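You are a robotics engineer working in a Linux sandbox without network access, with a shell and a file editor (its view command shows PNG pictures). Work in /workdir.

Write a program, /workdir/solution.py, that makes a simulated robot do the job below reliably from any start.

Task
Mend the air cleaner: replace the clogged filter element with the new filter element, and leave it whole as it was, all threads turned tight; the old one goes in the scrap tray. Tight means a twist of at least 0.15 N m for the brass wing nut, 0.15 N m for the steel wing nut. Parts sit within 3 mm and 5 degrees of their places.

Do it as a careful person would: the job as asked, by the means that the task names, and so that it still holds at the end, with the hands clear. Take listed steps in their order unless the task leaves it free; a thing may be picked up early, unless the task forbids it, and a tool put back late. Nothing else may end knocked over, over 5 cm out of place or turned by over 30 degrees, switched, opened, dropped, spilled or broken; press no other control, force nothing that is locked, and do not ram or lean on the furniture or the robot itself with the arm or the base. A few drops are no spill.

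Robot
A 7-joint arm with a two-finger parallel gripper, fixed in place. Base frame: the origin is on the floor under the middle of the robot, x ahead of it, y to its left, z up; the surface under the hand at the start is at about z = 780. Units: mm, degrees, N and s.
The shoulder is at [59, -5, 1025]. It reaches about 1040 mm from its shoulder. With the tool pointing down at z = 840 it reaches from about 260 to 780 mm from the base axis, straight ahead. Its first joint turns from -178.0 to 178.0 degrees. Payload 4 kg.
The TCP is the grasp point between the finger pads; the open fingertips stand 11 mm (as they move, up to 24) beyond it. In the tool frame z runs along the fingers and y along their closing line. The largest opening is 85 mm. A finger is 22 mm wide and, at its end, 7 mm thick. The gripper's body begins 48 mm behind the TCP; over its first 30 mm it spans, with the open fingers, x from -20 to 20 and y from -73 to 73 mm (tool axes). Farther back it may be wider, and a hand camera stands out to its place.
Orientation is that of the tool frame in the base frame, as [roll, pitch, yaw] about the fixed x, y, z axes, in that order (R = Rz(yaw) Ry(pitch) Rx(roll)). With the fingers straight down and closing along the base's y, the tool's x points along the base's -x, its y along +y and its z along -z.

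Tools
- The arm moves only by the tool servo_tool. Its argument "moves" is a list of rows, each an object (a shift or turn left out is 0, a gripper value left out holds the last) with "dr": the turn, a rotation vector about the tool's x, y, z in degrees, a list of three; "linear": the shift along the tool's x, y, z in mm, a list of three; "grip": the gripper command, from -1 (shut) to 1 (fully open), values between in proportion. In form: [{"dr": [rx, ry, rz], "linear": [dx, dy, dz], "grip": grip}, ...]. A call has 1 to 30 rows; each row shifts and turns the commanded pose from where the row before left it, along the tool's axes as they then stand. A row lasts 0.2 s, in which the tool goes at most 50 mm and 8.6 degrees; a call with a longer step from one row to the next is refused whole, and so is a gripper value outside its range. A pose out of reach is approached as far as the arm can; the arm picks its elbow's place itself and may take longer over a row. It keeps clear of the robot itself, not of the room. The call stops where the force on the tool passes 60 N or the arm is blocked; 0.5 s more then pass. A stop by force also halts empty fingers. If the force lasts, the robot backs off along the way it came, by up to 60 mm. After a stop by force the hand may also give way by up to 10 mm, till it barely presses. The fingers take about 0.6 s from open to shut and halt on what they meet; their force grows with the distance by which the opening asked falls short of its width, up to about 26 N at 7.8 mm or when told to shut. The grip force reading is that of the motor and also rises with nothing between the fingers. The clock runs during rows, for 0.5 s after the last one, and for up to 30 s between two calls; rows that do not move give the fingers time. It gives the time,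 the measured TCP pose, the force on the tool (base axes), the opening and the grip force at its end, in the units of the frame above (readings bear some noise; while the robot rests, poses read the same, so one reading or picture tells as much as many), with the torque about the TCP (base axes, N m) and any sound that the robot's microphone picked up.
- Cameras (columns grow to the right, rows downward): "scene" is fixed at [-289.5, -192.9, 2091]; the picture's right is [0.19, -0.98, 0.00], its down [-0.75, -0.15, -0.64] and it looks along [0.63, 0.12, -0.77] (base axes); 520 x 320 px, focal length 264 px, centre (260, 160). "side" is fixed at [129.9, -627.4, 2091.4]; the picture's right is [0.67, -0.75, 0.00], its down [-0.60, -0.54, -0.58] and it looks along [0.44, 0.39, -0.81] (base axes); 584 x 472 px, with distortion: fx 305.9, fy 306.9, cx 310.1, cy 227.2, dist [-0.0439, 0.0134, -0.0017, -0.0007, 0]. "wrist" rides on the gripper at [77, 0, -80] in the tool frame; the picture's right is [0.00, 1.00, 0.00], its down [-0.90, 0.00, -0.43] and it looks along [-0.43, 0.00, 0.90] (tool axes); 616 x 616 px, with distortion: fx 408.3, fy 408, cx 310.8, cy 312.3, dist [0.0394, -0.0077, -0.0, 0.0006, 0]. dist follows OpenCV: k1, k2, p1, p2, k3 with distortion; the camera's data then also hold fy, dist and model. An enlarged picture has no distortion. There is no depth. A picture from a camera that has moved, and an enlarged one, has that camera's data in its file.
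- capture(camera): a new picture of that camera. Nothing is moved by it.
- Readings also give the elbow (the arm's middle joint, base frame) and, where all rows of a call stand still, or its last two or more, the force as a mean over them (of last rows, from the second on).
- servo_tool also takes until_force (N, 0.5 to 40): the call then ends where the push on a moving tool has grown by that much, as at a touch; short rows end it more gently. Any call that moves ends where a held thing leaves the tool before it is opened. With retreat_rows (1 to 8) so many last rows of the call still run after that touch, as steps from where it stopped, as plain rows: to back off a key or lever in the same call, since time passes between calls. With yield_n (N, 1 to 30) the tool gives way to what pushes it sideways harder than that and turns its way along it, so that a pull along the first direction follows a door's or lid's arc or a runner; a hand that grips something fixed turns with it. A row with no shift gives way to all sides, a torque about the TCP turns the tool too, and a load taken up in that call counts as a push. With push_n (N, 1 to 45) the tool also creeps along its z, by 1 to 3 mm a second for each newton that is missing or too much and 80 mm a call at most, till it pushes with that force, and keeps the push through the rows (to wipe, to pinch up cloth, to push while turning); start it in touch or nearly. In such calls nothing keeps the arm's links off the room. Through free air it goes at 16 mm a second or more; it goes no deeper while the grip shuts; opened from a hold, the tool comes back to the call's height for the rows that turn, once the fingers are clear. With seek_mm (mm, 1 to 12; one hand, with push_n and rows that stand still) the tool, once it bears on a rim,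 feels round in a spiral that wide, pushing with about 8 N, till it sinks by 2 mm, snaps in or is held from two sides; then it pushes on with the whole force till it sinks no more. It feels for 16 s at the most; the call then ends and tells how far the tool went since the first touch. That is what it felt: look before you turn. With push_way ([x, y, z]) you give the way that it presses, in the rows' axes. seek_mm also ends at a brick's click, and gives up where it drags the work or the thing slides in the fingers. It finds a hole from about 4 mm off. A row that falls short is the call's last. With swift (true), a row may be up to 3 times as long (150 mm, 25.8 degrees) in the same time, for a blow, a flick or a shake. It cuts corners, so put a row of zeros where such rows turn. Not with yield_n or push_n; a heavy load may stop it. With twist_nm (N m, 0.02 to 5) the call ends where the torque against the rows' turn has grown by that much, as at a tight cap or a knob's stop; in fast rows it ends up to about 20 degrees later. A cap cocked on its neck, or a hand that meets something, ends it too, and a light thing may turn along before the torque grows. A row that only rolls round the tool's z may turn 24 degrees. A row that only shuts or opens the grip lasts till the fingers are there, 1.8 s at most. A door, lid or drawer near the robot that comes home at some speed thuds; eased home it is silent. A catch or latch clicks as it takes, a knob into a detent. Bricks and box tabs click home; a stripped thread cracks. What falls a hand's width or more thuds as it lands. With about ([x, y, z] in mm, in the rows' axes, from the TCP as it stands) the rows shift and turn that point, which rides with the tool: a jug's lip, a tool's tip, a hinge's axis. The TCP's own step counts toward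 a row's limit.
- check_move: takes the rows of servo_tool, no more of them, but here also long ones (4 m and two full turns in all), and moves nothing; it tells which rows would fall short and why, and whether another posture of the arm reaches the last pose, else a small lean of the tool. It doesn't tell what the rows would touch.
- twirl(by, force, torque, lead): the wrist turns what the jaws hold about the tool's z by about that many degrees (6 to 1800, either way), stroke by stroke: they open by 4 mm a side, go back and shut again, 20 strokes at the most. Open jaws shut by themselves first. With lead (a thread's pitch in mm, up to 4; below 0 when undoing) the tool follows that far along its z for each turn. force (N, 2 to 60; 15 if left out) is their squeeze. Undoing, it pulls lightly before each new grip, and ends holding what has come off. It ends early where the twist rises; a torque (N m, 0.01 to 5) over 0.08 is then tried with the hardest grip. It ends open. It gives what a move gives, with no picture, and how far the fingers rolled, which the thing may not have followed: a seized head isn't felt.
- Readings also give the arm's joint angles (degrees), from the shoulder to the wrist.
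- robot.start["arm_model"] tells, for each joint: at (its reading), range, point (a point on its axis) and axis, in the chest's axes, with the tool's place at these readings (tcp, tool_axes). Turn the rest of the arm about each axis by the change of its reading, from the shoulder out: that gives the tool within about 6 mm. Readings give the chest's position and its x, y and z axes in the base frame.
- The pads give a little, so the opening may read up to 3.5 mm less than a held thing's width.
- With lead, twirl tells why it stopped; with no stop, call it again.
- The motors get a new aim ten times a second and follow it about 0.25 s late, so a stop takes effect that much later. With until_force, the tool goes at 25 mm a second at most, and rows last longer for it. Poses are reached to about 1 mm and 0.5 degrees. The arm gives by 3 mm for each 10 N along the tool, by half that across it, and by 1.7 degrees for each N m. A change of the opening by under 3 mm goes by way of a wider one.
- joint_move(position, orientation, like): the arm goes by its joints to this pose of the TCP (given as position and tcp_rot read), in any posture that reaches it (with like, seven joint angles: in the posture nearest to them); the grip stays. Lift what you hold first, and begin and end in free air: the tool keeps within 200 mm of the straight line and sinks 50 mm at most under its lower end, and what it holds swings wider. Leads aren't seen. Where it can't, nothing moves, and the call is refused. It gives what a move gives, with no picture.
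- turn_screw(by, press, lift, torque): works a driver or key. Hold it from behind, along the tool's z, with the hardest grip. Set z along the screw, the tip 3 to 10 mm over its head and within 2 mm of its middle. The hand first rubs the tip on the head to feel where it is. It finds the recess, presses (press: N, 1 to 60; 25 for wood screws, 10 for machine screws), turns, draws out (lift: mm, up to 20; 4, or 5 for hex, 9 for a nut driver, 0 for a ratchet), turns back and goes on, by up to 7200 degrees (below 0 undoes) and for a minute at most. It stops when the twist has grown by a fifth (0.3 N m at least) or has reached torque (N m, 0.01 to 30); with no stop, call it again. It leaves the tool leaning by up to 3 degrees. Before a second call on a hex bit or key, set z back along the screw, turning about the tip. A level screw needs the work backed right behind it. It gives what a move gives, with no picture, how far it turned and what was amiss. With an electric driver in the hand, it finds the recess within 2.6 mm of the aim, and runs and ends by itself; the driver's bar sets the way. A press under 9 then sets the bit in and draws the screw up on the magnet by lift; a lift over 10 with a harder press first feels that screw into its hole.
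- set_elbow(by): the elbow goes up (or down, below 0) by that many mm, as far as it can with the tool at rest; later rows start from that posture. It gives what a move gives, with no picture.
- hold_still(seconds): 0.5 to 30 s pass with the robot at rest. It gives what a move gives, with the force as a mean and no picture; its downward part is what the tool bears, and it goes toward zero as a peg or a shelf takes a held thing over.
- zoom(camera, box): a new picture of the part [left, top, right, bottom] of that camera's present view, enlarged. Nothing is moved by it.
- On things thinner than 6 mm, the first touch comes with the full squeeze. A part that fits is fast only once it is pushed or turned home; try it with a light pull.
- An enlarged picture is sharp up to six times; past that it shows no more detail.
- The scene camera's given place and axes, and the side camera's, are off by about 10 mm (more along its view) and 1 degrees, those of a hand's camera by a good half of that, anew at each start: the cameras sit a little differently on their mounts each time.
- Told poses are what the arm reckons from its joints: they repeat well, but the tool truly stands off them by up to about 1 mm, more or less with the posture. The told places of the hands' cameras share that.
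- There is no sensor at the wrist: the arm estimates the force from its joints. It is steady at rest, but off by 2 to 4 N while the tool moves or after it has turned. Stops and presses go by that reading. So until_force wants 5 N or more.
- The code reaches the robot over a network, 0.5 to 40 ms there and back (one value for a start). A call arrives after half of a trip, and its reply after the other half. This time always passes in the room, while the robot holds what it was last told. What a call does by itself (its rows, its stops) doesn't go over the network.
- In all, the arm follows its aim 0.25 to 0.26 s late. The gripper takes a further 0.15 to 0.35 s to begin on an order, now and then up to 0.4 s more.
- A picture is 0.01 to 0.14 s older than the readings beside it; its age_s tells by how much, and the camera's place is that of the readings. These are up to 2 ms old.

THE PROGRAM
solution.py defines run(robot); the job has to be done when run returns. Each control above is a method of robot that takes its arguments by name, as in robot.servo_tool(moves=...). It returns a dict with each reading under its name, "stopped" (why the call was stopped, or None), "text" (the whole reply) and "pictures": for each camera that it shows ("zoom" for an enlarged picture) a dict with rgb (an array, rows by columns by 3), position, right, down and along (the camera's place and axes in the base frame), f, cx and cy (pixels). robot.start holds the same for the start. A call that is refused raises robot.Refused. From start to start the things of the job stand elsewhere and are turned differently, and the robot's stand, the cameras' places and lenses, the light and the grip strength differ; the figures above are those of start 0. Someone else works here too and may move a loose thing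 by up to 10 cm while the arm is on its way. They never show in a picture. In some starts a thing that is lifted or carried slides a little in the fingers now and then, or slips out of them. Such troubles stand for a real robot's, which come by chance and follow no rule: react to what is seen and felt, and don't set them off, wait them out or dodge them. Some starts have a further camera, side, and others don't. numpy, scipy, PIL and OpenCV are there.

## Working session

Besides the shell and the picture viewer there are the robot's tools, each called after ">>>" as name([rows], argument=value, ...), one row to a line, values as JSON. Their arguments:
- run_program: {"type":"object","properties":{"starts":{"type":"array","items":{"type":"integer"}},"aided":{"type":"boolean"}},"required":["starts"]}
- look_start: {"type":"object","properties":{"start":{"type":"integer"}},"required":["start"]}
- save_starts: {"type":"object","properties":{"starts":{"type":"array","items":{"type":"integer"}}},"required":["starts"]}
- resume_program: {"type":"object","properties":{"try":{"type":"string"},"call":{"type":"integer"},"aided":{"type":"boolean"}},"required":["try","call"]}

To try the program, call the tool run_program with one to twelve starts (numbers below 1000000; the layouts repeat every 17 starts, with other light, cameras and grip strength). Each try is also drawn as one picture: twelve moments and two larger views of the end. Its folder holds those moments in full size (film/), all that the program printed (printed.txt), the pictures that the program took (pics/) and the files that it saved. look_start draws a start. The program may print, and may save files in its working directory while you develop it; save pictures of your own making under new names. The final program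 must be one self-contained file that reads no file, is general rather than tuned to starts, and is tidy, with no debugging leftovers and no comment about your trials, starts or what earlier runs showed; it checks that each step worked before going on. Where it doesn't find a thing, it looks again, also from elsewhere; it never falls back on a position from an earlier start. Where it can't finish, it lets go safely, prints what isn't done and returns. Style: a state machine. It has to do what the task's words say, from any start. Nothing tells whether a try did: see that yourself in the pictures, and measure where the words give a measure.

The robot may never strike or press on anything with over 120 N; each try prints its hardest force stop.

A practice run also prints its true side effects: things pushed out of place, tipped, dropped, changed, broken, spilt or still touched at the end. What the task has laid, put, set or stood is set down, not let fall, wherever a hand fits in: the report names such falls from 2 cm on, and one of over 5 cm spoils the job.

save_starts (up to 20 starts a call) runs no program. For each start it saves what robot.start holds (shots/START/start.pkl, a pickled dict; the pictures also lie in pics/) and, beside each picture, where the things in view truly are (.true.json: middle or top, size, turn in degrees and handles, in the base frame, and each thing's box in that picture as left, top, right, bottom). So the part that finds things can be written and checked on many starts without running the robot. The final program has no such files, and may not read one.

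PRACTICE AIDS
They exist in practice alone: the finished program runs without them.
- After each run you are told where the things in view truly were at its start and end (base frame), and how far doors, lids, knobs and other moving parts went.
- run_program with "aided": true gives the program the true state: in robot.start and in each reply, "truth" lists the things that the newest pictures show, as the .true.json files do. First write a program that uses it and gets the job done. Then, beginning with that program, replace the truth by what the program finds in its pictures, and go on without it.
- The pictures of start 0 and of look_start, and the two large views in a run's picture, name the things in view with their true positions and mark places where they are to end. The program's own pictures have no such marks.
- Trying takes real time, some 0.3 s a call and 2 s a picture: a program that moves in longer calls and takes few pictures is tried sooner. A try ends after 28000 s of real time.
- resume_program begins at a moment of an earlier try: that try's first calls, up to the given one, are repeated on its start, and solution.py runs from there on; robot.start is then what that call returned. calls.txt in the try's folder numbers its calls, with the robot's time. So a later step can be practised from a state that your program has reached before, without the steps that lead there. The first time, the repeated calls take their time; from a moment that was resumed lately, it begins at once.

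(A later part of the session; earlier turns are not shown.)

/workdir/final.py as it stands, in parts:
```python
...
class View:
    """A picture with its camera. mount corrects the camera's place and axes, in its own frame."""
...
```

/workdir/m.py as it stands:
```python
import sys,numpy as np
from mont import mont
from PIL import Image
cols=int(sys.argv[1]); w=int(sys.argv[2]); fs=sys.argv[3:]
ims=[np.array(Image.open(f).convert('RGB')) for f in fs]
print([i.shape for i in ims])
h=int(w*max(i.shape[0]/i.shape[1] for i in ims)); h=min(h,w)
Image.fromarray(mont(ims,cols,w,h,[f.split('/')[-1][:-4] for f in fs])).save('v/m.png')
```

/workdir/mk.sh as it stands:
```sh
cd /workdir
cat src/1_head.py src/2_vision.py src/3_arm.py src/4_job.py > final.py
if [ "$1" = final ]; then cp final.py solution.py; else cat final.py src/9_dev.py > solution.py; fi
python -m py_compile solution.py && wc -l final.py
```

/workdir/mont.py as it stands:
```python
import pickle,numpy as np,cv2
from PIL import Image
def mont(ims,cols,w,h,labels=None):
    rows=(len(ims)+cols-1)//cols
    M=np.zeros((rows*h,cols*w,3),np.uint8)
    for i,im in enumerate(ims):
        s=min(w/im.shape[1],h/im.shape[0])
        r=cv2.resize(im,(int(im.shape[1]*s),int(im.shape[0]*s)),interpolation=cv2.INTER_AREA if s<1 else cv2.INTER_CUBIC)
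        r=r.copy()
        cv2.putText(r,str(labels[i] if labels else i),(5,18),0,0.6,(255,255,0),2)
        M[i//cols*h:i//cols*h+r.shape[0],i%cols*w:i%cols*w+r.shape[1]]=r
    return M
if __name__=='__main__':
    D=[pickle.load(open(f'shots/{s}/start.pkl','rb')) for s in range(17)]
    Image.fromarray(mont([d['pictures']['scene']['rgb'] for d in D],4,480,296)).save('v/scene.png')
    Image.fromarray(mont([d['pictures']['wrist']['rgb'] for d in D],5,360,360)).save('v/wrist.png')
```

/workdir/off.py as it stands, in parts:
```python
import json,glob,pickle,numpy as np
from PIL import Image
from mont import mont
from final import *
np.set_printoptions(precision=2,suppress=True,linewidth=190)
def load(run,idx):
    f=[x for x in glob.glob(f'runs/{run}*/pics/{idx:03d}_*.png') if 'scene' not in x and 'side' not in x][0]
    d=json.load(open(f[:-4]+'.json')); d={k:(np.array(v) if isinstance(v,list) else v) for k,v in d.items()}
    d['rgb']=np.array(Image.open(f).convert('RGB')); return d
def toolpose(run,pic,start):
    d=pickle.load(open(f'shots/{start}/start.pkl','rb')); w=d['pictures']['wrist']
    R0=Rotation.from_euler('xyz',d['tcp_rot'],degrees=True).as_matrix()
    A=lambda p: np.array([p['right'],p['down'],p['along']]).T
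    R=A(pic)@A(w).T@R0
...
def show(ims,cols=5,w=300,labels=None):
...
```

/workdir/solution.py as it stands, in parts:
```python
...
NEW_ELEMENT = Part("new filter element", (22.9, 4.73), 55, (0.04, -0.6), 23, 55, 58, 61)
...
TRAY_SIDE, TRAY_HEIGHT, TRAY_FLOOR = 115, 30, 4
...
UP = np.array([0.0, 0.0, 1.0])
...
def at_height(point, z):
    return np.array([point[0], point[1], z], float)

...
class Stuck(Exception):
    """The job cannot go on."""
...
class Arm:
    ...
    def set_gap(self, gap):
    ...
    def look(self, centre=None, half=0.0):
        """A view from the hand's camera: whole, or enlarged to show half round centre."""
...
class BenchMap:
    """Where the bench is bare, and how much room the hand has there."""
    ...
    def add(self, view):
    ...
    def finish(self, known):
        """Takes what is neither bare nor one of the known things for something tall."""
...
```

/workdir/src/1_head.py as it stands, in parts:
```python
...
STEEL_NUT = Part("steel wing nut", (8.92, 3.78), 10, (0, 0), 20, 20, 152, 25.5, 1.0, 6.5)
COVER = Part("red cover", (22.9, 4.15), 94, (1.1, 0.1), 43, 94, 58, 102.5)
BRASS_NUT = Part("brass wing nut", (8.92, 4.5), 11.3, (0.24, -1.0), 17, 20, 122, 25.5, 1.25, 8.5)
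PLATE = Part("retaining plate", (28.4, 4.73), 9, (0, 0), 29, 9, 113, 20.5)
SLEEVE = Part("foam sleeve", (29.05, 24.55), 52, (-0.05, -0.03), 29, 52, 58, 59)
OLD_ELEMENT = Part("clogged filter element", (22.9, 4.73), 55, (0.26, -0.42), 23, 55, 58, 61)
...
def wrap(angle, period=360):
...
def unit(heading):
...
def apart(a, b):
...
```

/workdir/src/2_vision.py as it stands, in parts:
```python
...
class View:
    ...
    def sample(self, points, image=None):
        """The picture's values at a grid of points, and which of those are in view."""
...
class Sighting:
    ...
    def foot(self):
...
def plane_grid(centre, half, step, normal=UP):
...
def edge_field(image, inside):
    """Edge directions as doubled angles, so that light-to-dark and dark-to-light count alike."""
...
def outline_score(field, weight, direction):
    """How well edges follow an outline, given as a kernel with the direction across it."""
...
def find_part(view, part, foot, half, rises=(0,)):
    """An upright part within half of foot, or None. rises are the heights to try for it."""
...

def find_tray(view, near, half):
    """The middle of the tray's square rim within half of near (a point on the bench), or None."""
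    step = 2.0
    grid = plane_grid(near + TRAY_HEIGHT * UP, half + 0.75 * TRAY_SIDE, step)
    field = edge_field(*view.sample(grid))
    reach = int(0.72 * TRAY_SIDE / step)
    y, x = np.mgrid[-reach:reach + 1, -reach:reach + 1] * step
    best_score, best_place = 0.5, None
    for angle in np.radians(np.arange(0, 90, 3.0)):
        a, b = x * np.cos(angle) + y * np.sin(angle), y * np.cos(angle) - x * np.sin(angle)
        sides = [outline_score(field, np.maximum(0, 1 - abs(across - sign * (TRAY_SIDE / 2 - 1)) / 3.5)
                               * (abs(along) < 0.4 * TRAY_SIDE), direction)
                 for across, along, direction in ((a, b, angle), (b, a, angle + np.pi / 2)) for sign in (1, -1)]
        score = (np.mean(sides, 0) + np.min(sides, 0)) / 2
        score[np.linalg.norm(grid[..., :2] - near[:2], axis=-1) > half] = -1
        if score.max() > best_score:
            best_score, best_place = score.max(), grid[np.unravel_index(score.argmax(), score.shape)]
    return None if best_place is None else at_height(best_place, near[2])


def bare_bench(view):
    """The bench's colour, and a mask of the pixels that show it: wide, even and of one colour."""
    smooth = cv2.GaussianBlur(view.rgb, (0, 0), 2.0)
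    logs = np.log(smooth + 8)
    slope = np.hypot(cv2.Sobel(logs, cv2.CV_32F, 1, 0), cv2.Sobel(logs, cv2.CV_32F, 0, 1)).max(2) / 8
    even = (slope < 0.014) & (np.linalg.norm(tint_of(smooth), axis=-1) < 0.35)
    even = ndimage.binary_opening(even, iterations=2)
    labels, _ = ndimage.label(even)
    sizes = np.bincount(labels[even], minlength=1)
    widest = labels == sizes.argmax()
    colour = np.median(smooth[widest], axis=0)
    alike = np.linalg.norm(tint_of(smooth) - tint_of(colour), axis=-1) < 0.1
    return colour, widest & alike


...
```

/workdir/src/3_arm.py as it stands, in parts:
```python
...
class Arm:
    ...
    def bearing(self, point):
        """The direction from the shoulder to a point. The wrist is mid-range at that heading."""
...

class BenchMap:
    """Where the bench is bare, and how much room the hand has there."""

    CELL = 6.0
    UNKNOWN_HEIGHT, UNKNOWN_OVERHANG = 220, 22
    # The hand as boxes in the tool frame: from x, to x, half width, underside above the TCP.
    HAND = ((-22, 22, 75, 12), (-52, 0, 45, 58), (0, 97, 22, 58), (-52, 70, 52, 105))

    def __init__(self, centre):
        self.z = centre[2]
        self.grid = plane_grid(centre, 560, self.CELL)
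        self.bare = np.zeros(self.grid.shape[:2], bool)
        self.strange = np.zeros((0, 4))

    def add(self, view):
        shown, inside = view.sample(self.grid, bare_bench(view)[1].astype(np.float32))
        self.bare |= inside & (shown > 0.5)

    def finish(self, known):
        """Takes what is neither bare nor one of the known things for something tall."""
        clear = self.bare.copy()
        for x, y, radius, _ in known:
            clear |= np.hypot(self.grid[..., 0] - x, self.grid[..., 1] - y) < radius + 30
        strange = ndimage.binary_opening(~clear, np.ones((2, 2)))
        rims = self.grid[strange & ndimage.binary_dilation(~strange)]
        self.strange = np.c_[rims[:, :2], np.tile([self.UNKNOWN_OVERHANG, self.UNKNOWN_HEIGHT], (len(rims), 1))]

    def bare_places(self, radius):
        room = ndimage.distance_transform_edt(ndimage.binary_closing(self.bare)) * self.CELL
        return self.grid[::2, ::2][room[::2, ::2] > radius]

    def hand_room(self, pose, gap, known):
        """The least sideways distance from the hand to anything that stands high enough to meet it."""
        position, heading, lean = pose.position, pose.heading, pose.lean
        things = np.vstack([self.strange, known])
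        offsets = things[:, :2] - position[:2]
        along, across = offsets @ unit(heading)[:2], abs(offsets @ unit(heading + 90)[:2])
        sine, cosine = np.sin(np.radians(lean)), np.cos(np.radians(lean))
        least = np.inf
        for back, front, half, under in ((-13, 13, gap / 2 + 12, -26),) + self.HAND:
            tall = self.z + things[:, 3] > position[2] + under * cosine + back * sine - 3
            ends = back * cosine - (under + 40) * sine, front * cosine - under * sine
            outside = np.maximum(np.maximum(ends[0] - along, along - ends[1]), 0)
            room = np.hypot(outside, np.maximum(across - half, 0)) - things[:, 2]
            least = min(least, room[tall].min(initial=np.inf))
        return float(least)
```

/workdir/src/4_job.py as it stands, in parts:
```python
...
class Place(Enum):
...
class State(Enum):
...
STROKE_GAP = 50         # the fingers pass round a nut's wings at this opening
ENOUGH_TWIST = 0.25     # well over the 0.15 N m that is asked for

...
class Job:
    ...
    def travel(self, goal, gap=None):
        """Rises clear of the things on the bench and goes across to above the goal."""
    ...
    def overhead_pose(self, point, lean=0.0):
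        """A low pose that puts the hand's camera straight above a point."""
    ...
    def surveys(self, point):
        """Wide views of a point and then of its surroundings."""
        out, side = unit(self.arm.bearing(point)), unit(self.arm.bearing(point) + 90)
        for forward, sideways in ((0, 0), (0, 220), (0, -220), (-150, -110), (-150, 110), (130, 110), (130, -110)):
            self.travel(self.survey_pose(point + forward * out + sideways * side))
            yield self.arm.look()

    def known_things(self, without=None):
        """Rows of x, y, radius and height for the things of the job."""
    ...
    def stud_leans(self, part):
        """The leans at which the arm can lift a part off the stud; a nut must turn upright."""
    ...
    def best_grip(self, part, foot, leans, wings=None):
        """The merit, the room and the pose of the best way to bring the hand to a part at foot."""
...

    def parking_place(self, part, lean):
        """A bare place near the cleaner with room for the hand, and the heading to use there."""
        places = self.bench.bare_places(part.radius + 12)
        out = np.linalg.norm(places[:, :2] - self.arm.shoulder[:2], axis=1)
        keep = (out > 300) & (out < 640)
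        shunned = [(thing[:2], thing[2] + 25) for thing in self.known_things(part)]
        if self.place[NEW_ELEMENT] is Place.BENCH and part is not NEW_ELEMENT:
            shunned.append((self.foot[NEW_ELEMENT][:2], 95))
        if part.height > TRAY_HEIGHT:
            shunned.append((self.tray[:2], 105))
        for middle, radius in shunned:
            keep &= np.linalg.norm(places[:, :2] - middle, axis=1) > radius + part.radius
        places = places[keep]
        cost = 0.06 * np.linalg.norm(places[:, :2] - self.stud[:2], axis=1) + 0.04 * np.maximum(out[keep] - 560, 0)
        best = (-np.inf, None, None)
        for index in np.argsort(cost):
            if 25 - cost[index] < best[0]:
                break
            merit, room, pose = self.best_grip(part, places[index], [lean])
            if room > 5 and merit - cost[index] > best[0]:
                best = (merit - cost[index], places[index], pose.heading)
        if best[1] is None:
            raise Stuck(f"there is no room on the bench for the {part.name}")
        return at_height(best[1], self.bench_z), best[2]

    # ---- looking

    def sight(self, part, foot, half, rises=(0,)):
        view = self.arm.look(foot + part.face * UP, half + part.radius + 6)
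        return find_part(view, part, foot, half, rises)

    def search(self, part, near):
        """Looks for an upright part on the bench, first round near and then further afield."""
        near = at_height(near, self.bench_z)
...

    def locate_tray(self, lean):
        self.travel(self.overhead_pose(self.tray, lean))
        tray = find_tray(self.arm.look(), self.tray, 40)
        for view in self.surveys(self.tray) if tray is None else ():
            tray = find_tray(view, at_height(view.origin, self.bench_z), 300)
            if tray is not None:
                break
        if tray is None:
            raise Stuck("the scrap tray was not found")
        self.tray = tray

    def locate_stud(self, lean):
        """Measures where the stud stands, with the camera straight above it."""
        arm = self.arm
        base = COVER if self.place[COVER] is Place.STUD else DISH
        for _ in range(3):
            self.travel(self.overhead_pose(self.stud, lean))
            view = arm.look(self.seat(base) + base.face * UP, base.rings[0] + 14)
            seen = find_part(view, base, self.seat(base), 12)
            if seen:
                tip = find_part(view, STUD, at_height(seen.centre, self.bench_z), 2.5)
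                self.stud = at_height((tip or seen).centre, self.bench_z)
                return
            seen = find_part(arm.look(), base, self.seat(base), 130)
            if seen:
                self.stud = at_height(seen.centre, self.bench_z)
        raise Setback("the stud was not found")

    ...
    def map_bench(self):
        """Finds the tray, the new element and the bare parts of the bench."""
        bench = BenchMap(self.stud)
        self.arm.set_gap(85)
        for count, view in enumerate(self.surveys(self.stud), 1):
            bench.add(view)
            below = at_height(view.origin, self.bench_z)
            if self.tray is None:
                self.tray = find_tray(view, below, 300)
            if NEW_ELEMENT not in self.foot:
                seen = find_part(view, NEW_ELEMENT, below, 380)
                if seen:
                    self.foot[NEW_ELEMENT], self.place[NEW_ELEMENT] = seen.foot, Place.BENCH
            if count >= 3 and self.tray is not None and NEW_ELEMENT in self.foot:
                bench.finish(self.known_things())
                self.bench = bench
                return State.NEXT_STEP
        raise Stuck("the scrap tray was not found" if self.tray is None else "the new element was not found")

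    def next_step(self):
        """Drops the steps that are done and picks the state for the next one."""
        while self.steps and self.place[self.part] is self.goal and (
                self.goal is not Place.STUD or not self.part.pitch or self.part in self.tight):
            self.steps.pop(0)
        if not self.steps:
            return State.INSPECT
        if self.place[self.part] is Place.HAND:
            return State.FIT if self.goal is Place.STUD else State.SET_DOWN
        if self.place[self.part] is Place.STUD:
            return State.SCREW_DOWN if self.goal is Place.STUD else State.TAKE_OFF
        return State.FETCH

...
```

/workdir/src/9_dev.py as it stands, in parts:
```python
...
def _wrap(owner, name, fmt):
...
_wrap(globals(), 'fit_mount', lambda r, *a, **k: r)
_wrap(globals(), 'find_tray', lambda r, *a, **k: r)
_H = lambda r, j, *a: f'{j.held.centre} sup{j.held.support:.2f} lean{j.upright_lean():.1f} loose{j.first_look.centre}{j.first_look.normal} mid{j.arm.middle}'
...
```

View /workdir/v/m.png

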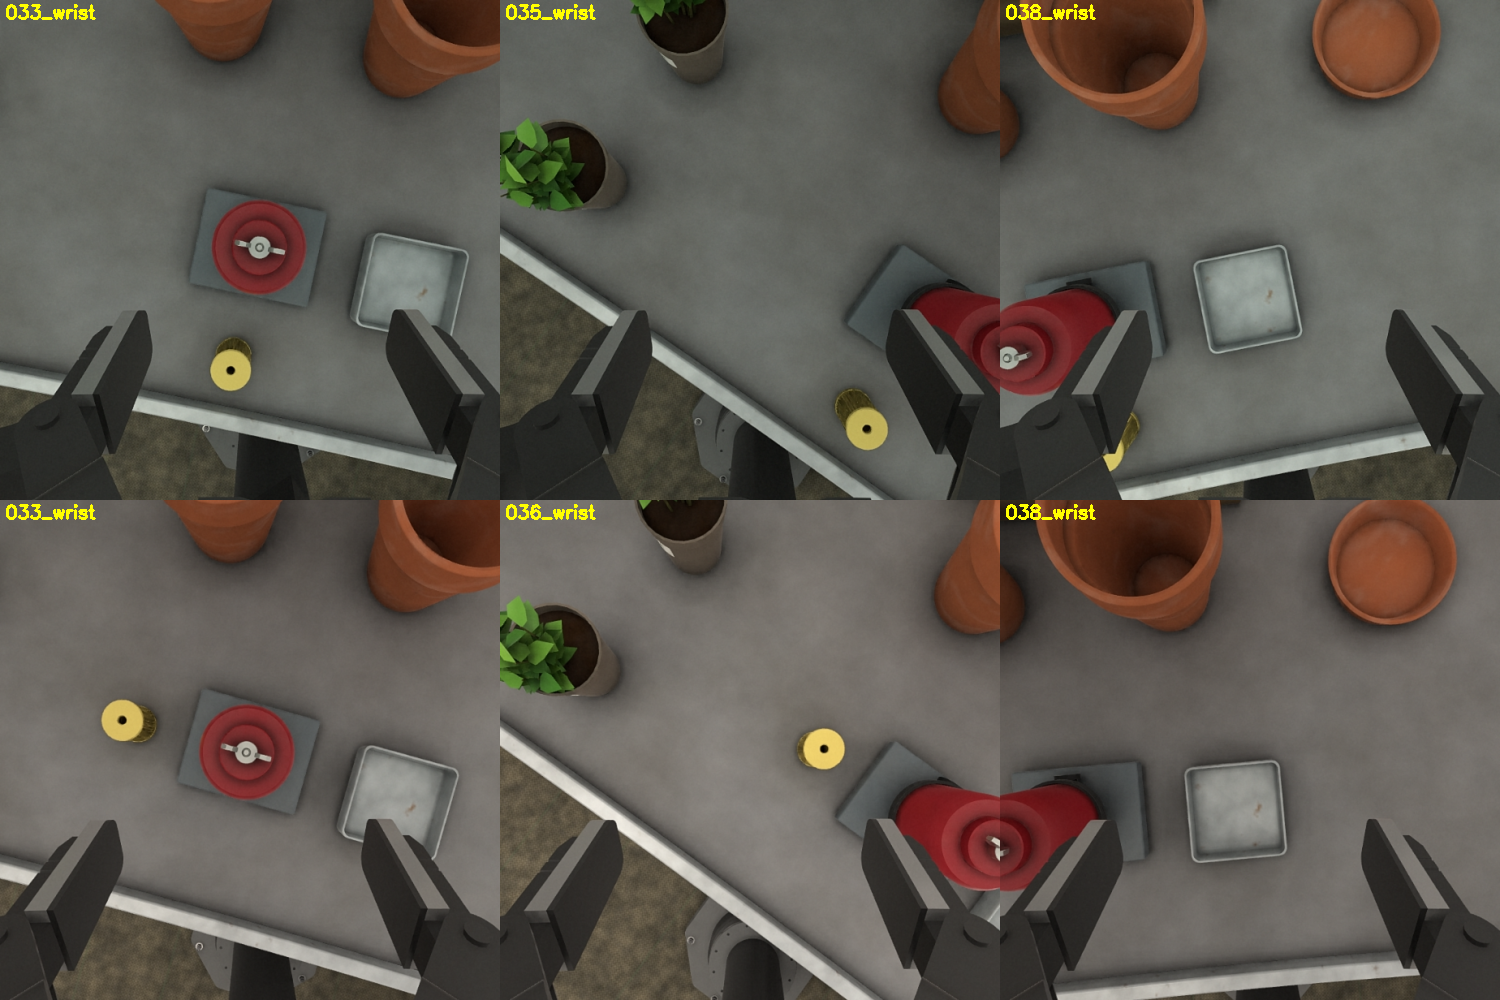

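```bash
cd /workdir; python - <<'E'
import re
p='src/2_vision.py'; s=open(p).read()
old=s[s.index('def find_tray('):s.index('def bare_bench(')]
new='''def spot_tray(view, near, half, housing):
    """The likeliest place of the tray's square rim within half of near, off the housing, and its score."""
    step = 2.0
    grid = plane_grid(near + TRAY_HEIGHT * UP, half + 0.75 * TRAY_SIDE, step)
    field = edge_field(*view.sample(grid))
    allowed = ((np.linalg.norm(grid[..., :2] - near[:2], axis=-1) < half)
               & (np.linalg.norm(grid[..., :2] - housing[:2], axis=-1) > TRAY_SIDE))
    reach = int(0.72 * TRAY_SIDE / step)
    y, x = np.mgrid[-reach:reach + 1, -reach:reach + 1] * step
    best = np.zeros(allowed.shape)
    for angle in np.radians(np.arange(0, 90, 3.0)):
        a, b = x * np.cos(angle) + y * np.sin(angle), y * np.cos(angle) - x * np.sin(angle)
        sides = [outline_score(field, np.maximum(0, 1 - abs(across - sign * (TRAY_SIDE / 2 - 1)) / 3.5)
                               * (abs(along) < 0.4 * TRAY_SIDE), direction)
                 for across, along, direction in ((a, b, angle), (b, a, angle + np.pi / 2)) for sign in (1, -1)]
        best = np.maximum(best, allowed * (np.mean(sides, 0) + np.min(sides, 0)) / 2)
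    return at_height(grid[np.unravel_index(best.argmax(), best.shape)], near[2]), float(best.max())


'''
s=s.replace(old,new); open(p,'w').write(s)

p='src/4_job.py'; s=open(p).read()
old=s[s.index('    def locate_tray('):s.index('    def locate_stud(')]
new='''    def locate_tray(self, lean):
        self.travel(self.overhead_pose(self.tray, lean))
        tray, score = spot_tray(self.arm.look(), self.tray, 40, self.stud)
        views = self.surveys(self.tray)
        while score < TRAY_SCORE:
            view = next(views, None)
            if view is None:
                raise Stuck("the scrap tray was not found")
            tray, score = spot_tray(view, at_height(view.origin, self.bench_z), 300, self.stud)
        self.tray = tray

'''
s=s.replace(old,new)
old=s[s.index('        bench = BenchMap(self.stud)'):s.index('    def next_step(')]
new='''        bench, tray_score = BenchMap(self.stud), 0.0
        self.arm.set_gap(85)
        for count, view in enumerate(self.surveys(self.stud), 1):
            bench.add(view)
            below = at_height(view.origin, self.bench_z)
            tray, score = spot_tray(view, below, 300, self.stud)
            if score > tray_score:
                self.tray, tray_score = tray, score
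            if NEW_ELEMENT not in self.foot:
                seen = find_part(view, NEW_ELEMENT, below, 380)
                if seen:
                    self.foot[NEW_ELEMENT], self.place[NEW_ELEMENT] = seen.foot, Place.BENCH
            if count >= 5 and tray_score > TRAY_SCORE and NEW_ELEMENT in self.foot:
                bench.finish(self.known_things())
                self.bench = bench
                return State.NEXT_STEP
        raise Stuck("the new element was not found" if tray_score > TRAY_SCORE else "the scrap tray was not found")

'''
s=s.replace(old,new)
s=s.replace("ENOUGH_TWIST = 0.25 ","TRAY_SCORE = 0.55       # a square outline that scores this much is the tray\nENOUGH_TWIST = 0.25 ")
s=s.replace("((0, 0), (0, 220), (0, -220), (-150, -110), (-150, 110), (130, 110), (130, -110))","((0, 0), (0, 220), (-140, 110), (-140, -110), (0, -220), (130, -110), (130, 110))")
open(p,'w').write(s)
p='src/9_dev.py'; s=open(p).read()
s=s.replace("_wrap(globals(), 'find_tray'","_wrap(globals(), 'spot_tray'")
open(p,'w').write(s)
E
sh mk.sh; cat >> solution.py <<'E'

import pickle
_views=[]
_add=BenchMap.add
def _add2(s,v): _views.append(v.picture); return _add(s,v)
BenchMap.add=_add2
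def _stop(self):
    pickle.dump(dict(views=_views,mount=self.arm.mount,white=self.arm.white,stud=self.stud,z=self.bench_z,tray=self.tray,new=self.foot[NEW_ELEMENT],start={k:v for k,v in self.robot.start.items()}),open('map.pkl','wb'))
    print('stud',self.stud.round(1),'tray',self.tray.round(0),'new',self.foot[NEW_ELEMENT].round(0))
    return State.DONE
Job.next_step=_stop
E
```

```text
1212 final.py
```

>>> run_program(starts=[1,2,3,4,5,6,7,8,10], aided=true)

```text
start 1: the program ran to its end; ended at 56 s after 35 calls; force stops 0; side effects: none; picture: runs/018_start1/film.png
truly, at the start (base frame, mm): new filter element middle [367.0, -221.0, 807.0], turned 120.0 degrees; red cover middle [460.0, -318.0, 885.0], turned -135.0 degrees; steel wing nut middle [460.0, -318.0, 942.0], turned -135.0 degrees; air scrap top [318.0, -445.0, 784.0], turned -135.0 degrees; air cleaner housing middle [460.0, -318.0, 861.0], turned -135.0 degrees; pot of mint middle [691.0, 49.0, 871.0], turned -129.0 degrees
truly, at the end (base frame, mm): new filter element middle [367.0, -221.0, 807.0], turned 120.0 degrees; red cover middle [460.0, -318.0, 885.0], turned -135.0 degrees; steel wing nut middle [460.0, -318.0, 942.0], turned -135.0 degrees; air scrap top [318.0, -445.0, 784.0], turned -135.0 degrees; scrap tray middle [318.0, -445.0, 795.0], turned -135.0 degrees; air cleaner housing middle [460.0, -318.0, 861.0], turned -135.0 degrees; clay plant pot middle [559.0, -601.0, 850.0], turned -135.0 degrees
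stud [ 458.9 -317.6  779.9] tray [ 322. -445.  780.] new [ 367. -222.  780.]
calls 35 pics 16 cpu 12

start 2: the program ran to its end; ended at 57 s after 35 calls; force stops 0; side effects: none; picture: runs/018_start2/film.png
truly, at the start (base frame, mm): new filter element middle [665.0, -178.0, 807.0], turned 143.0 degrees; red cover middle [566.0, -283.0, 885.0], turned -135.0 degrees; steel wing nut middle [566.0, -283.0, 942.0], turned -135.0 degrees; air scrap top [424.0, -410.0, 784.0], turned -135.0 degrees
truly, at the end (base frame, mm): new filter element middle [665.0, -178.0, 807.0], turned 143.0 degrees; red cover middle [566.0, -283.0, 885.0], turned -135.0 degrees; steel wing nut middle [566.0, -283.0, 942.0], turned -135.0 degrees; air scrap top [424.0, -410.0, 784.0], turned -135.0 degrees; scrap tray middle [424.0, -410.0, 795.0], turned -135.0 degrees; clay plant pot middle [665.0, -566.0, 850.0], turned -135.0 degrees; air cleaner housing middle [566.0, -283.0, 861.0], turned -135.0 degrees; plant saucer middle [474.0, -757.0, 794.0], turned -135.0 degrees
stud [ 566.1 -283.4  780. ] tray [ 424. -409.  780.] new [ 665. -180.  780.]
calls 35 pics 16 cpu 12

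start 3: the program ran to its end; ended at 53 s after 35 calls; force stops 0; side effects: none; picture: runs/018_start3/film.png
truly, at the start (base frame, mm): new filter element middle [402.0, -265.0, 807.0], turned 45.0 degrees; red cover middle [495.0, -353.0, 885.0], turned -135.0 degrees; steel wing nut middle [495.0, -353.0, 942.0], turned -135.0 degrees; air scrap top [354.0, -481.0, 784.0], turned -135.0 degrees; scrap tray middle [354.0, -481.0, 795.0], turned -135.0 degrees; air cleaner housing middle [495.0, -353.0, 861.0], turned -135.0 degrees
truly, at the end (base frame, mm): new filter element middle [402.0, -265.0, 807.0], turned 45.0 degrees; red cover middle [495.0, -353.0, 885.0], turned -135.0 degrees; steel wing nut middle [495.0, -353.0, 942.0], turned -135.0 degrees; air scrap top [354.0, -481.0, 784.0], turned -135.0 degrees; scrap tray middle [354.0, -481.0, 795.0], turned -135.0 degrees; air cleaner housing middle [495.0, -353.0, 861.0], turned -135.0 degrees; clay plant pot middle [594.0, -636.0, 850.0], turned -135.0 degrees
stud [ 494.9 -352.4  779.6] tray [ 358. -481.  780.] new [ 403. -264.  780.]
calls 35 pics 16 cpu 12

start 4: the program ran to its end; ended at 58 s after 35 calls; force stops 0; side effects: none; picture: runs/018_start4/film.png
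truly, at the start (base frame, mm): new filter element middle [561.0, -74.0, 807.0], turned -140.0 degrees; red cover middle [460.0, -389.0, 885.0], turned -135.0 degrees; steel wing nut middle [460.0, -389.0, 942.0], turned -135.0 degrees; air scrap top [318.0, -516.0, 784.0], turned -135.0 degrees; pot of mint middle [691.0, -21.0, 871.0], turned -129.0 degrees
truly, at the end (base frame, mm): new filter element middle [561.0, -74.0, 807.0], turned -140.0 degrees; red cover middle [460.0, -389.0, 885.0], turned -135.0 degrees; steel wing nut middle [460.0, -389.0, 942.0], turned -135.0 degrees; air scrap top [318.0, -516.0, 784.0], turned -135.0 degrees; scrap tray middle [318.0, -516.0, 795.0], turned -135.0 degrees; air cleaner housing middle [460.0, -389.0, 861.0], turned -135.0 degrees; clay plant pot middle [559.0, -672.0, 850.0], turned -135.0 degrees
stud [ 459.5 -388.2  779.8] tray [ 326. -517.  780.] new [ 545. -117.  780.]
calls 35 pics 16 cpu 12

start 5: the program ran to its end; ended at 55 s after 35 calls; force stops 0; side effects: none; picture: runs/018_start5/film.png
truly, at the start (base frame, mm): new filter element middle [578.0, -178.0, 807.0], turned -56.0 degrees; red cover middle [495.0, -424.0, 885.0], turned -135.0 degrees; steel wing nut middle [495.0, -424.0, 942.0], turned -135.0 degrees; air scrap top [354.0, -551.0, 784.0], turned -135.0 degrees
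truly, at the end (base frame, mm): new filter element middle [578.0, -178.0, 807.0], turned -56.0 degrees; red cover middle [495.0, -424.0, 885.0], turned -135.0 degrees; steel wing nut middle [495.0, -424.0, 942.0], turned -135.0 degrees; air scrap top [354.0, -551.0, 784.0], turned -135.0 degrees; scrap tray middle [354.0, -551.0, 795.0], turned -135.0 degrees; air cleaner housing middle [495.0, -424.0, 861.0], turned -135.0 degrees; clay plant pot middle [594.0, -707.0, 850.0], turned -135.0 degrees
stud [ 494.7 -425.2  780.1] tray [ 353. -547.  780.] new [ 578. -180.  780.]
calls 35 pics 16 cpu 11

start 6: the program ran to its end; ended at 53 s after 35 calls; force stops 0; side effects: none; picture: runs/018_start6/film.png
truly, at the start (base frame, mm): new filter element middle [538.0, -136.0, 807.0], turned -173.0 degrees; red cover middle [424.0, -353.0, 885.0], turned -135.0 degrees; steel wing nut middle [424.0, -353.0, 942.0], turned -135.0 degrees; air scrap top [283.0, -481.0, 784.0], turned -135.0 degrees; scrap tray middle [283.0, -481.0, 795.0], turned -135.0 degrees; air cleaner housing middle [424.0, -353.0, 861.0], turned -135.0 degrees
truly, at the end (base frame, mm): new filter element middle [538.0, -136.0, 807.0], turned -173.0 degrees; red cover middle [424.0, -353.0, 885.0], turned -135.0 degrees; steel wing nut middle [424.0, -353.0, 942.0], turned -135.0 degrees; air scrap top [283.0, -481.0, 784.0], turned -135.0 degrees; scrap tray middle [283.0, -481.0, 795.0], turned -135.0 degrees; air cleaner housing middle [424.0, -353.0, 861.0], turned -135.0 degrees; clay plant pot middle [523.0, -636.0, 850.0], turned -135.0 degrees
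stud [ 423.5 -353.4  779.8] tray [ 288. -480.  780.] new [ 538. -135.  780.]
calls 35 pics 16 cpu 12

start 7: the program ran to its end; ended at 58 s after 35 calls; force stops 0; side effects: none; picture: runs/018_start7/film.png
truly, at the start (base frame, mm): new filter element middle [673.0, -237.0, 807.0], turned 38.0 degrees; red cover middle [495.0, -353.0, 885.0], turned -135.0 degrees; steel wing nut middle [495.0, -353.0, 942.0], turned -135.0 degrees; air scrap top [354.0, -481.0, 784.0], turned -135.0 degrees
truly, at the end (base frame, mm): new filter element middle [673.0, -237.0, 807.0], turned 38.0 degrees; red cover middle [495.0, -353.0, 885.0], turned -135.0 degrees; steel wing nut middle [495.0, -353.0, 942.0], turned -135.0 degrees; air scrap top [354.0, -481.0, 784.0], turned -135.0 degrees; scrap tray middle [354.0, -481.0, 795.0], turned -135.0 degrees; air cleaner housing middle [495.0, -353.0, 861.0], turned -135.0 degrees; clay plant pot middle [594.0, -636.0, 850.0], turned -135.0 degrees
stud [ 495.7 -353.9  780. ] tray [ 353. -477.  780.] new [ 675. -238.  780.]
calls 35 pics 16 cpu 12

start 8: the program ran to its end; ended at 56 s after 35 calls; force stops 0; side effects: none; picture: runs/018_start8/film.png
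truly, at the start (base frame, mm): new filter element middle [613.0, -297.0, 807.0], turned 37.0 degrees; red cover middle [530.0, -460.0, 885.0], turned -135.0 degrees; steel wing nut middle [530.0, -460.0, 942.0], turned -135.0 degrees; air scrap top [389.0, -587.0, 784.0], turned -135.0 degrees
truly, at the end (base frame, mm): new filter element middle [613.0, -297.0, 807.0], turned 37.0 degrees; red cover middle [530.0, -460.0, 885.0], turned -135.0 degrees; steel wing nut middle [530.0, -460.0, 942.0], turned -135.0 degrees; air scrap top [389.0, -587.0, 784.0], turned -135.0 degrees; scrap tray middle [389.0, -587.0, 795.0], turned -135.0 degrees; air cleaner housing middle [530.0, -460.0, 861.0], turned -135.0 degrees; clay plant pot middle [629.0, -742.0, 850.0], turned -135.0 degrees
stud [ 529.9 -459.2  780. ] tray [ 393. -587.  780.] new [ 613. -298.  780.]
calls 35 pics 16 cpu 12

start 10: the program ran to its end; ended at 56 s after 35 calls; force stops 0; side effects: none; picture: runs/018_start10/film.png
truly, at the start (base frame, mm): new filter element middle [697.0, -227.0, 807.0], turned 78.0 degrees; red cover middle [530.0, -389.0, 885.0], turned -135.0 degrees; steel wing nut middle [530.0, -389.0, 942.0], turned -135.0 degrees; air scrap top [389.0, -516.0, 784.0], turned -135.0 degrees
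truly, at the end (base frame, mm): new filter element middle [697.0, -227.0, 807.0], turned 78.0 degrees; red cover middle [530.0, -389.0, 885.0], turned -135.0 degrees; steel wing nut middle [530.0, -389.0, 942.0], turned -135.0 degrees; air scrap top [389.0, -516.0, 784.0], turned -135.0 degrees; scrap tray middle [389.0, -516.0, 795.0], turned -135.0 degrees; air cleaner housing middle [530.0, -389.0, 861.0], turned -135.0 degrees; clay plant pot middle [629.0, -672.0, 850.0], turned -135.0 degrees
stud [ 531.8 -388.9  779.4] tray [ 396. -515.  779.] new [ 699. -228.  779.]
calls 35 pics 16 cpu 12
```

```bash
cd /workdir; grep -n "new f\|spot_tray" runs/018_start4/log.txt | cut -c1-200; for s in 1 2 3 5 8 10; do grep "spot_tray" runs/018_start$s/log.txt | sed 's/.*array//' | tr -d '\n'; echo; done; ls runs/018_start4/ runs/018_start4/pics | grep "wrist.png\|pkl"
```

```text
3:      TRUE new filter element [561.0, -74.0] 780.0 -140.0 0
49:    spot_tray (array([ 325.69, -516.97,  779.8 ]), 0.9186924695968628)
50:    find_part new filter element foot[ 545.17 -117.26  779.8 ] tilt0.0 sup0.49 w0
53:    spot_tray (array([ 830.41, -179.29,  779.8 ]), 0.32192474603652954)
56:    spot_tray (array([ 260.58, -125.48,  779.8 ]), 0.2773042619228363)
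59:    spot_tray (array([ 317.33, -510.76,  779.8 ]), 0.91056889295578)
62:    spot_tray (array([ 320.73, -517.53,  779.8 ]), 0.8025529384613037)
([ 321.66, -444.57,  779.9 ]), 0.9211387634277344)([ 356.81, -237.38,  779.9 ]), 0.41591259837150574)([255.56, -76.43, 779.9 ]), 0.3877636194229126)([ 316.33, -441.75,  779.9 ]), 0.8932341933250427)([ 318.98, -448.09,  779.9 ]), 0.8613382577896118)
([ 429.24, -411.31,  780.  ]), 0.40467894077301025)([416.96, -60.54, 780.  ]), 0.3094702959060669)([ 303.61, -101.51,  780.  ]), 0.38556069135665894)([ 423.89, -408.76,  780.  ]), 0.8868483304977417)([ 424.17, -414.76,  780.  ]), 0.8344610929489136)
([ 357.68, -480.87,  779.6 ]), 0.9136012196540833)([ 738.66, -439.82,  779.6 ]), 0.3289322257041931)([ 259.43, -134.86,  779.6 ]), 0.285035640001297)([ 351.07, -473.94,  779.6 ]), 0.8934290409088135)([ 353.06, -483.43,  779.6 ]), 0.8264976739883423)
([ 359.01, -552.72,  780.1 ]), 0.9163702130317688)([ 864.86, -217.13,  780.1 ]), 0.36082708835601807)([ 297.04, -148.42,  780.1 ]), 0.2975916862487793)([ 352.74, -547.46,  780.1 ]), 0.9166990518569946)([ 353.15, -556.97,  780.1 ]), 0.8610994815826416)
([ 393.04, -586.78,  780.  ]), 0.9333828091621399)([ 901.56, -251.69,  780.  ]), 0.3309674561023712)([ 465.23, -128.59,  780.  ]), 0.24594639241695404)([ 388.46, -582.51,  780.  ]), 0.9048914313316345)([ 388.94, -591.19,  780.  ]), 0.8508641719818115)
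([ 395.94, -515.06,  779.4 ]), 0.882400393486023)([ 899.34, -180.89,  779.4 ]), 0.34569668769836426)([445.6 , -70.09, 779.4 ]), 0.2589273750782013)([ 389.57, -510.13,  779.4 ]), 0.8542770743370056)([ 391.46, -521.18,  779.4 ]), 0.8267530798912048)
map.pkl
000_wrist.png
003_wrist.png
033_wrist.png
035_wrist.png
038_wrist.png
040_wrist.png
043_wrist.png
```

```bash
cd /workdir; python m.py 5 320 runs/018_start4/pics/0{33,35,38,40,43}_wrist.png
```

```text
[(616, 616, 3), (616, 616, 3), (616, 616, 3), (616, 616, 3), (616, 616, 3)]
```

View /workdir/v/m.png

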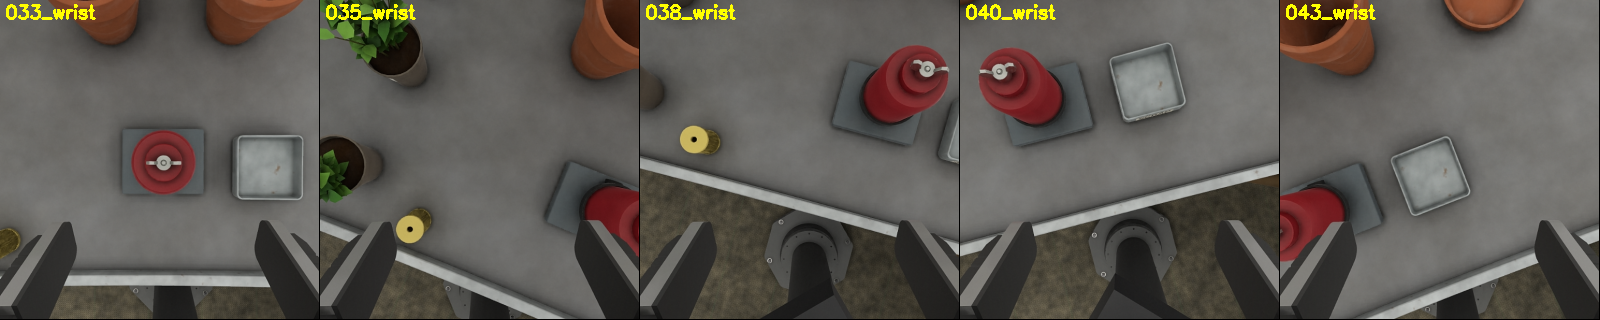

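```bash
cd /workdir; python - <<'E'
p='src/3_arm.py'; s=open(p).read()
old=s[s.index('class BenchMap:'):]
new='''class BenchMap:
    """Where the bench is bare, and how much room the hand has there."""

    CELL = 6.0
    UNKNOWN_HEIGHT, UNKNOWN_OVERHANG = 220, 22
    # The hand as boxes in the tool frame: from x, to x, half width, underside above the TCP.
    HAND = ((-22, 22, 75, 25), (-52, 0, 45, 58), (0, 97, 22, 58), (-52, 70, 52, 105))

    def __init__(self, centre):
        self.z = centre[2]
        self.grid = plane_grid(centre, 560, self.CELL)
        self.bare = np.zeros(self.grid.shape[:2], bool)
        self.taken = self.bare.copy()
        self.strange = np.zeros((0, 4))

    def near(self, things, margin):
        """The cells within margin of any of the things (rows of x, y, radius, height)."""
        return np.any([np.hypot(self.grid[..., 0] - x, self.grid[..., 1] - y) < radius + margin
                       for x, y, radius, _ in things], axis=0)

    def shown_bare(self, view):
        shown, inside = view.sample(self.grid, bare_bench(view)[1].astype(np.float32))
        return inside & (shown > 0.5), inside

    def add(self, view):
        self.bare |= self.shown_bare(view)[0]

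    def finish(self, known):
        """Takes what is neither bare nor one of the known things for something tall."""
        self.taken |= self.near(known, 30)
        strange = ndimage.binary_opening(~(self.bare | self.taken), np.ones((2, 2)))
        rims = self.grid[strange & ndimage.binary_dilation(~strange)]
        self.strange = np.c_[rims[:, :2], np.tile([self.UNKNOWN_OVERHANG, self.UNKNOWN_HEIGHT], (len(rims), 1))]

    def still_bare(self, view, place, known):
        """Tells whether nothing has come to stand round a place; what has is entered in the map."""
        bare, inside = self.shown_bare(view)
        watched = inside & self.bare & self.near([(*place[:2], 55, 0)], 0) & ~self.near(known, 20)
        filled = ndimage.binary_opening(watched & ~bare, np.ones((3, 3)))
        if filled.any():
            self.bare &= ~filled
            self.taken &= ~filled
            self.finish(known)
        return not filled.any()

    def bare_places(self, radius):
        room = ndimage.distance_transform_edt(ndimage.binary_closing(self.bare)) * self.CELL
        return self.grid[::2, ::2][room[::2, ::2] > radius]

    def hand_room(self, pose, gap, known):
        """The least sideways distance from the hand to anything that stands high enough to meet it."""
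        position, heading, lean = pose.position, pose.heading, pose.lean
        things = np.vstack([self.strange, known])
        offsets = things[:, :2] - position[:2]
        along, across = offsets @ unit(heading)[:2], abs(offsets @ unit(heading + 90)[:2])
        sine, cosine = np.sin(np.radians(lean)), np.cos(np.radians(lean))
        least = np.inf
        for back, front, half, under in ((-13, 13, gap / 2 + 12, -26), (-20, 20, gap / 2 + 32, 8)) + self.HAND:
            tall = self.z + things[:, 3] > position[2] + under * cosine + back * sine - 3
            ends = back * cosine - (under + 40) * sine, front * cosine - under * sine
            outside = np.maximum(np.maximum(ends[0] - along, along - ends[1]), 0)
            room = np.hypot(outside, np.maximum(across - half, 0)) - things[:, 2]
            least = min(least, room[tall].min(initial=np.inf))
        return float(least)


'''
s=s.replace(old,new); open(p,'w').write(s)

p='src/4_job.py'; s=open(p).read()
old=s[s.index('    def parking_place('):s.index('    # ---- looking')]
new='''    def parking_place(self, part, lean):
        """A bare place near the cleaner with room for the hand, and the heading to use there."""
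        places = self.bench.bare_places(part.radius + 12)
        out = np.linalg.norm(places[:, :2] - self.arm.shoulder[:2], axis=1)
        keep = (out > 300) & (out < 690)
        for x, y, radius, _ in self.known_things(part):
            keep &= np.linalg.norm(places[:, :2] - (x, y), axis=1) > radius + part.radius + 15
        places, out = places[keep], out[keep]
        cost = 0.04 * np.linalg.norm(places[:, :2] - self.stud[:2], axis=1) + 0.05 * np.maximum(out - 560, 0)
        # The hand will have to come to the tray and to the new element while this part is parked.
        wanted = part.radius + (105 if part.height > NEW_ELEMENT.hold else 70)
        for later in (self.tray, self.foot[NEW_ELEMENT]):
            cost += 0.6 * np.maximum(wanted - np.linalg.norm(places[:, :2] - later[:2], axis=1), 0)
        best = (-np.inf, None, None)
        for index in np.argsort(cost):
            if 25 - cost[index] < best[0]:
                break
            merit, room, pose = self.best_grip(part, places[index], [lean])
            if room > 0 and merit - cost[index] > best[0]:
                best = (merit - cost[index], places[index], pose.heading)
        if best[1] is None:
            raise Stuck(f"there is no room on the bench for the {part.name}")
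        return at_height(best[1], self.bench_z), best[2]

'''
s=s.replace(old,new)
old=s[s.index('        bench, tray_score = BenchMap'):s.index('    def next_step(')]
new='''        bench, trays, elements = BenchMap(self.stud), [], []
        self.arm.set_gap(85)
        for count, view in enumerate(self.surveys(self.stud), 1):
            bench.add(view)
            below = at_height(view.origin, self.bench_z)
            trays.append(spot_tray(view, below, 300, self.stud))
            elements.append(find_part(view, NEW_ELEMENT, below, 380))
            tray, score = max(trays, key=lambda found: found[1])
            element = max(filter(None, elements), key=lambda seen: seen.support, default=None)
            if count >= 5 and score > TRAY_SCORE and element:
                self.tray, self.foot[NEW_ELEMENT], self.place[NEW_ELEMENT] = tray, element.foot, Place.BENCH
                bench.finish(self.known_things())
                self.bench = bench
                return State.NEXT_STEP
        raise Stuck("the scrap tray was not found" if element else "the new element was not found")

'''
s=s.replace(old,new)
open(p,'w').write(s)
E
sh mk.sh
cat > park.py <<'E'
import sys,pickle,time,cv2
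from off import *
class R: 
    Refused=Exception
def mk(s,run='018'):
    d=pickle.load(open(glob.glob(f'runs/{run}_start{s}/map.pkl')[0],'rb'))
    r=R(); r.start=d['start']; j=Job(r); j.arm.mount=d['mount']; j.arm.white=d['white']; j.stud=d['stud']; j.bench_z=d['z']
    j.surveys=lambda p:(View(v,d['mount'],d['white']) for v in d['views'])
    j.arm.set_gap=lambda g:None
    j.map_bench(); return j
if __name__=='__main__':
  ims=[]
  for a in sys.argv[1:]:
    run,s=a.split(':'); j=mk(s,run); b=j.bench
    im=np.where(b.bare[...,None],np.uint8([200,200,200]),np.uint8([60,60,60])); K=3
    im=cv2.resize(im,None,fx=K,fy=K,interpolation=cv2.INTER_NEAREST)
    px=lambda p:tuple(int(v) for v in ((np.array(p[:2])-b.grid[0,0,:2])/b.CELL+.5)*K)
    for t in b.strange: cv2.circle(im,px(t),1,(255,0,0),-1)
    t0=time.time(); out=[]
    for part in (STEEL_NUT,COVER,BRASS_NUT,PLATE,SLEEVE):
        try: f,h=j.parking_place(part,j.stud_leans(part)[0])
        except Stuck as e: out.append(str(e)); continue
        j.foot[part]=f; j.place[part]=Place.BENCH
        out.append(f'{part.name[:5]} r{apart(f,j.arm.shoulder):.0f} t{wrap(h-j.arm.bearing(f)):.0f} room{j.best_grip(part,f,[j.stud_leans(part)[0]])[1]:.0f}')
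        cv2.line(im,px(f),px(f+50*unit(h)),(0,0,255),1); cv2.putText(im,part.name[:2],px(f),0,.5,(0,0,0))
    for x,y,r,h in j.known_things(): cv2.circle(im,px((x,y)),int(r/b.CELL*K),(0,140,0),2)
    _,room,p=j.best_grip(NEW_ELEMENT,j.foot[NEW_ELEMENT],j.stud_leans(NEW_ELEMENT)); _,room2,p2=j.best_grip(OLD_ELEMENT,j.tray+4*UP,[0])
    cv2.circle(im,px(j.arm.shoulder),8,(255,255,0),-1)
    print(s,out,f'new room{room:.0f} lean{p.lean} t{wrap(p.heading-j.arm.bearing(p.position)):.0f} tray room{room2:.0f} t{wrap(p2.heading-j.arm.bearing(p2.position)):.0f} {time.time()-t0:.1f}s')
    ims.append(im[::-1].copy())
  show(ims,5,380,sys.argv[1:])
E
python park.py 018:1 018:2 018:3 018:4 018:5 018:6 018:7 018:8 018:10
```

```text
1227 final.py
1 ['steel r521 t0 room28', 'red c r572 t0 room34', 'brass r497 t0 room26', 'retai r564 t0 room31', 'foam  r543 t0 room24'] new room-17 lean0 t-15 tray room45 t0 4.1s
2 ['steel r590 t-30 room30', 'red c r509 t0 room31', 'brass r664 t0 room26', 'retai r659 t0 room26', 'foam  r612 t0 room39'] new room29 lean0 t45 tray room28 t0 3.1s
3 ['steel r539 t0 room25', 'red c r599 t0 room36', 'brass r540 t0 room27', 'retai r606 t0 room29', 'foam  r559 t-30 room24'] new room-18 lean0 t0 tray room46 t0 3.1s
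4 ['steel r545 t0 room29', 'red c r604 t0 room31', 'brass r565 t0 room26', 'retai r612 t30 room24', 'foam  r636 t0 room80'] new room-22 lean0 t0 tray room44 t0 3.7s
5 ['steel r561 t75 room27', 'red c r647 t0 room37', 'brass r610 t0 room26', 'retai r665 t-15 room30', 'foam  r654 t60 room25'] new room3 lean0 t-30 tray room46 t0 3.4s
6 ['steel r577 t0 room28', 'red c r559 t0 room46', 'brass r507 t60 room25', 'retai r641 t0 room27', 'foam  r590 t45 room28'] new room29 lean0 t0 tray room34 t0 3.7s
7 ['steel r541 t0 room28', 'red c r550 t0 room26', 'brass r524 t90 room25', 'retai r598 t0 room22', 'foam  r655 t0 room40'] new room68 lean0 t0 tray room28 t0 3.3s
8 ['steel r653 t0 room27', 'red c r675 t0 room25', 'brass r562 t15 room9', 'retai r686 t-30 room21', 'foam  r558 t-15 room4'] new room28 lean0 t45 tray room45 t0 4.1s
10 ['steel r586 t-15 room28', 'red c r594 t0 room27', 'brass r572 t90 room24', 'retai r680 t60 room24', 'foam  r603 t-30 room24'] new room35 lean8 t0 tray room33 t0 3.5s
```

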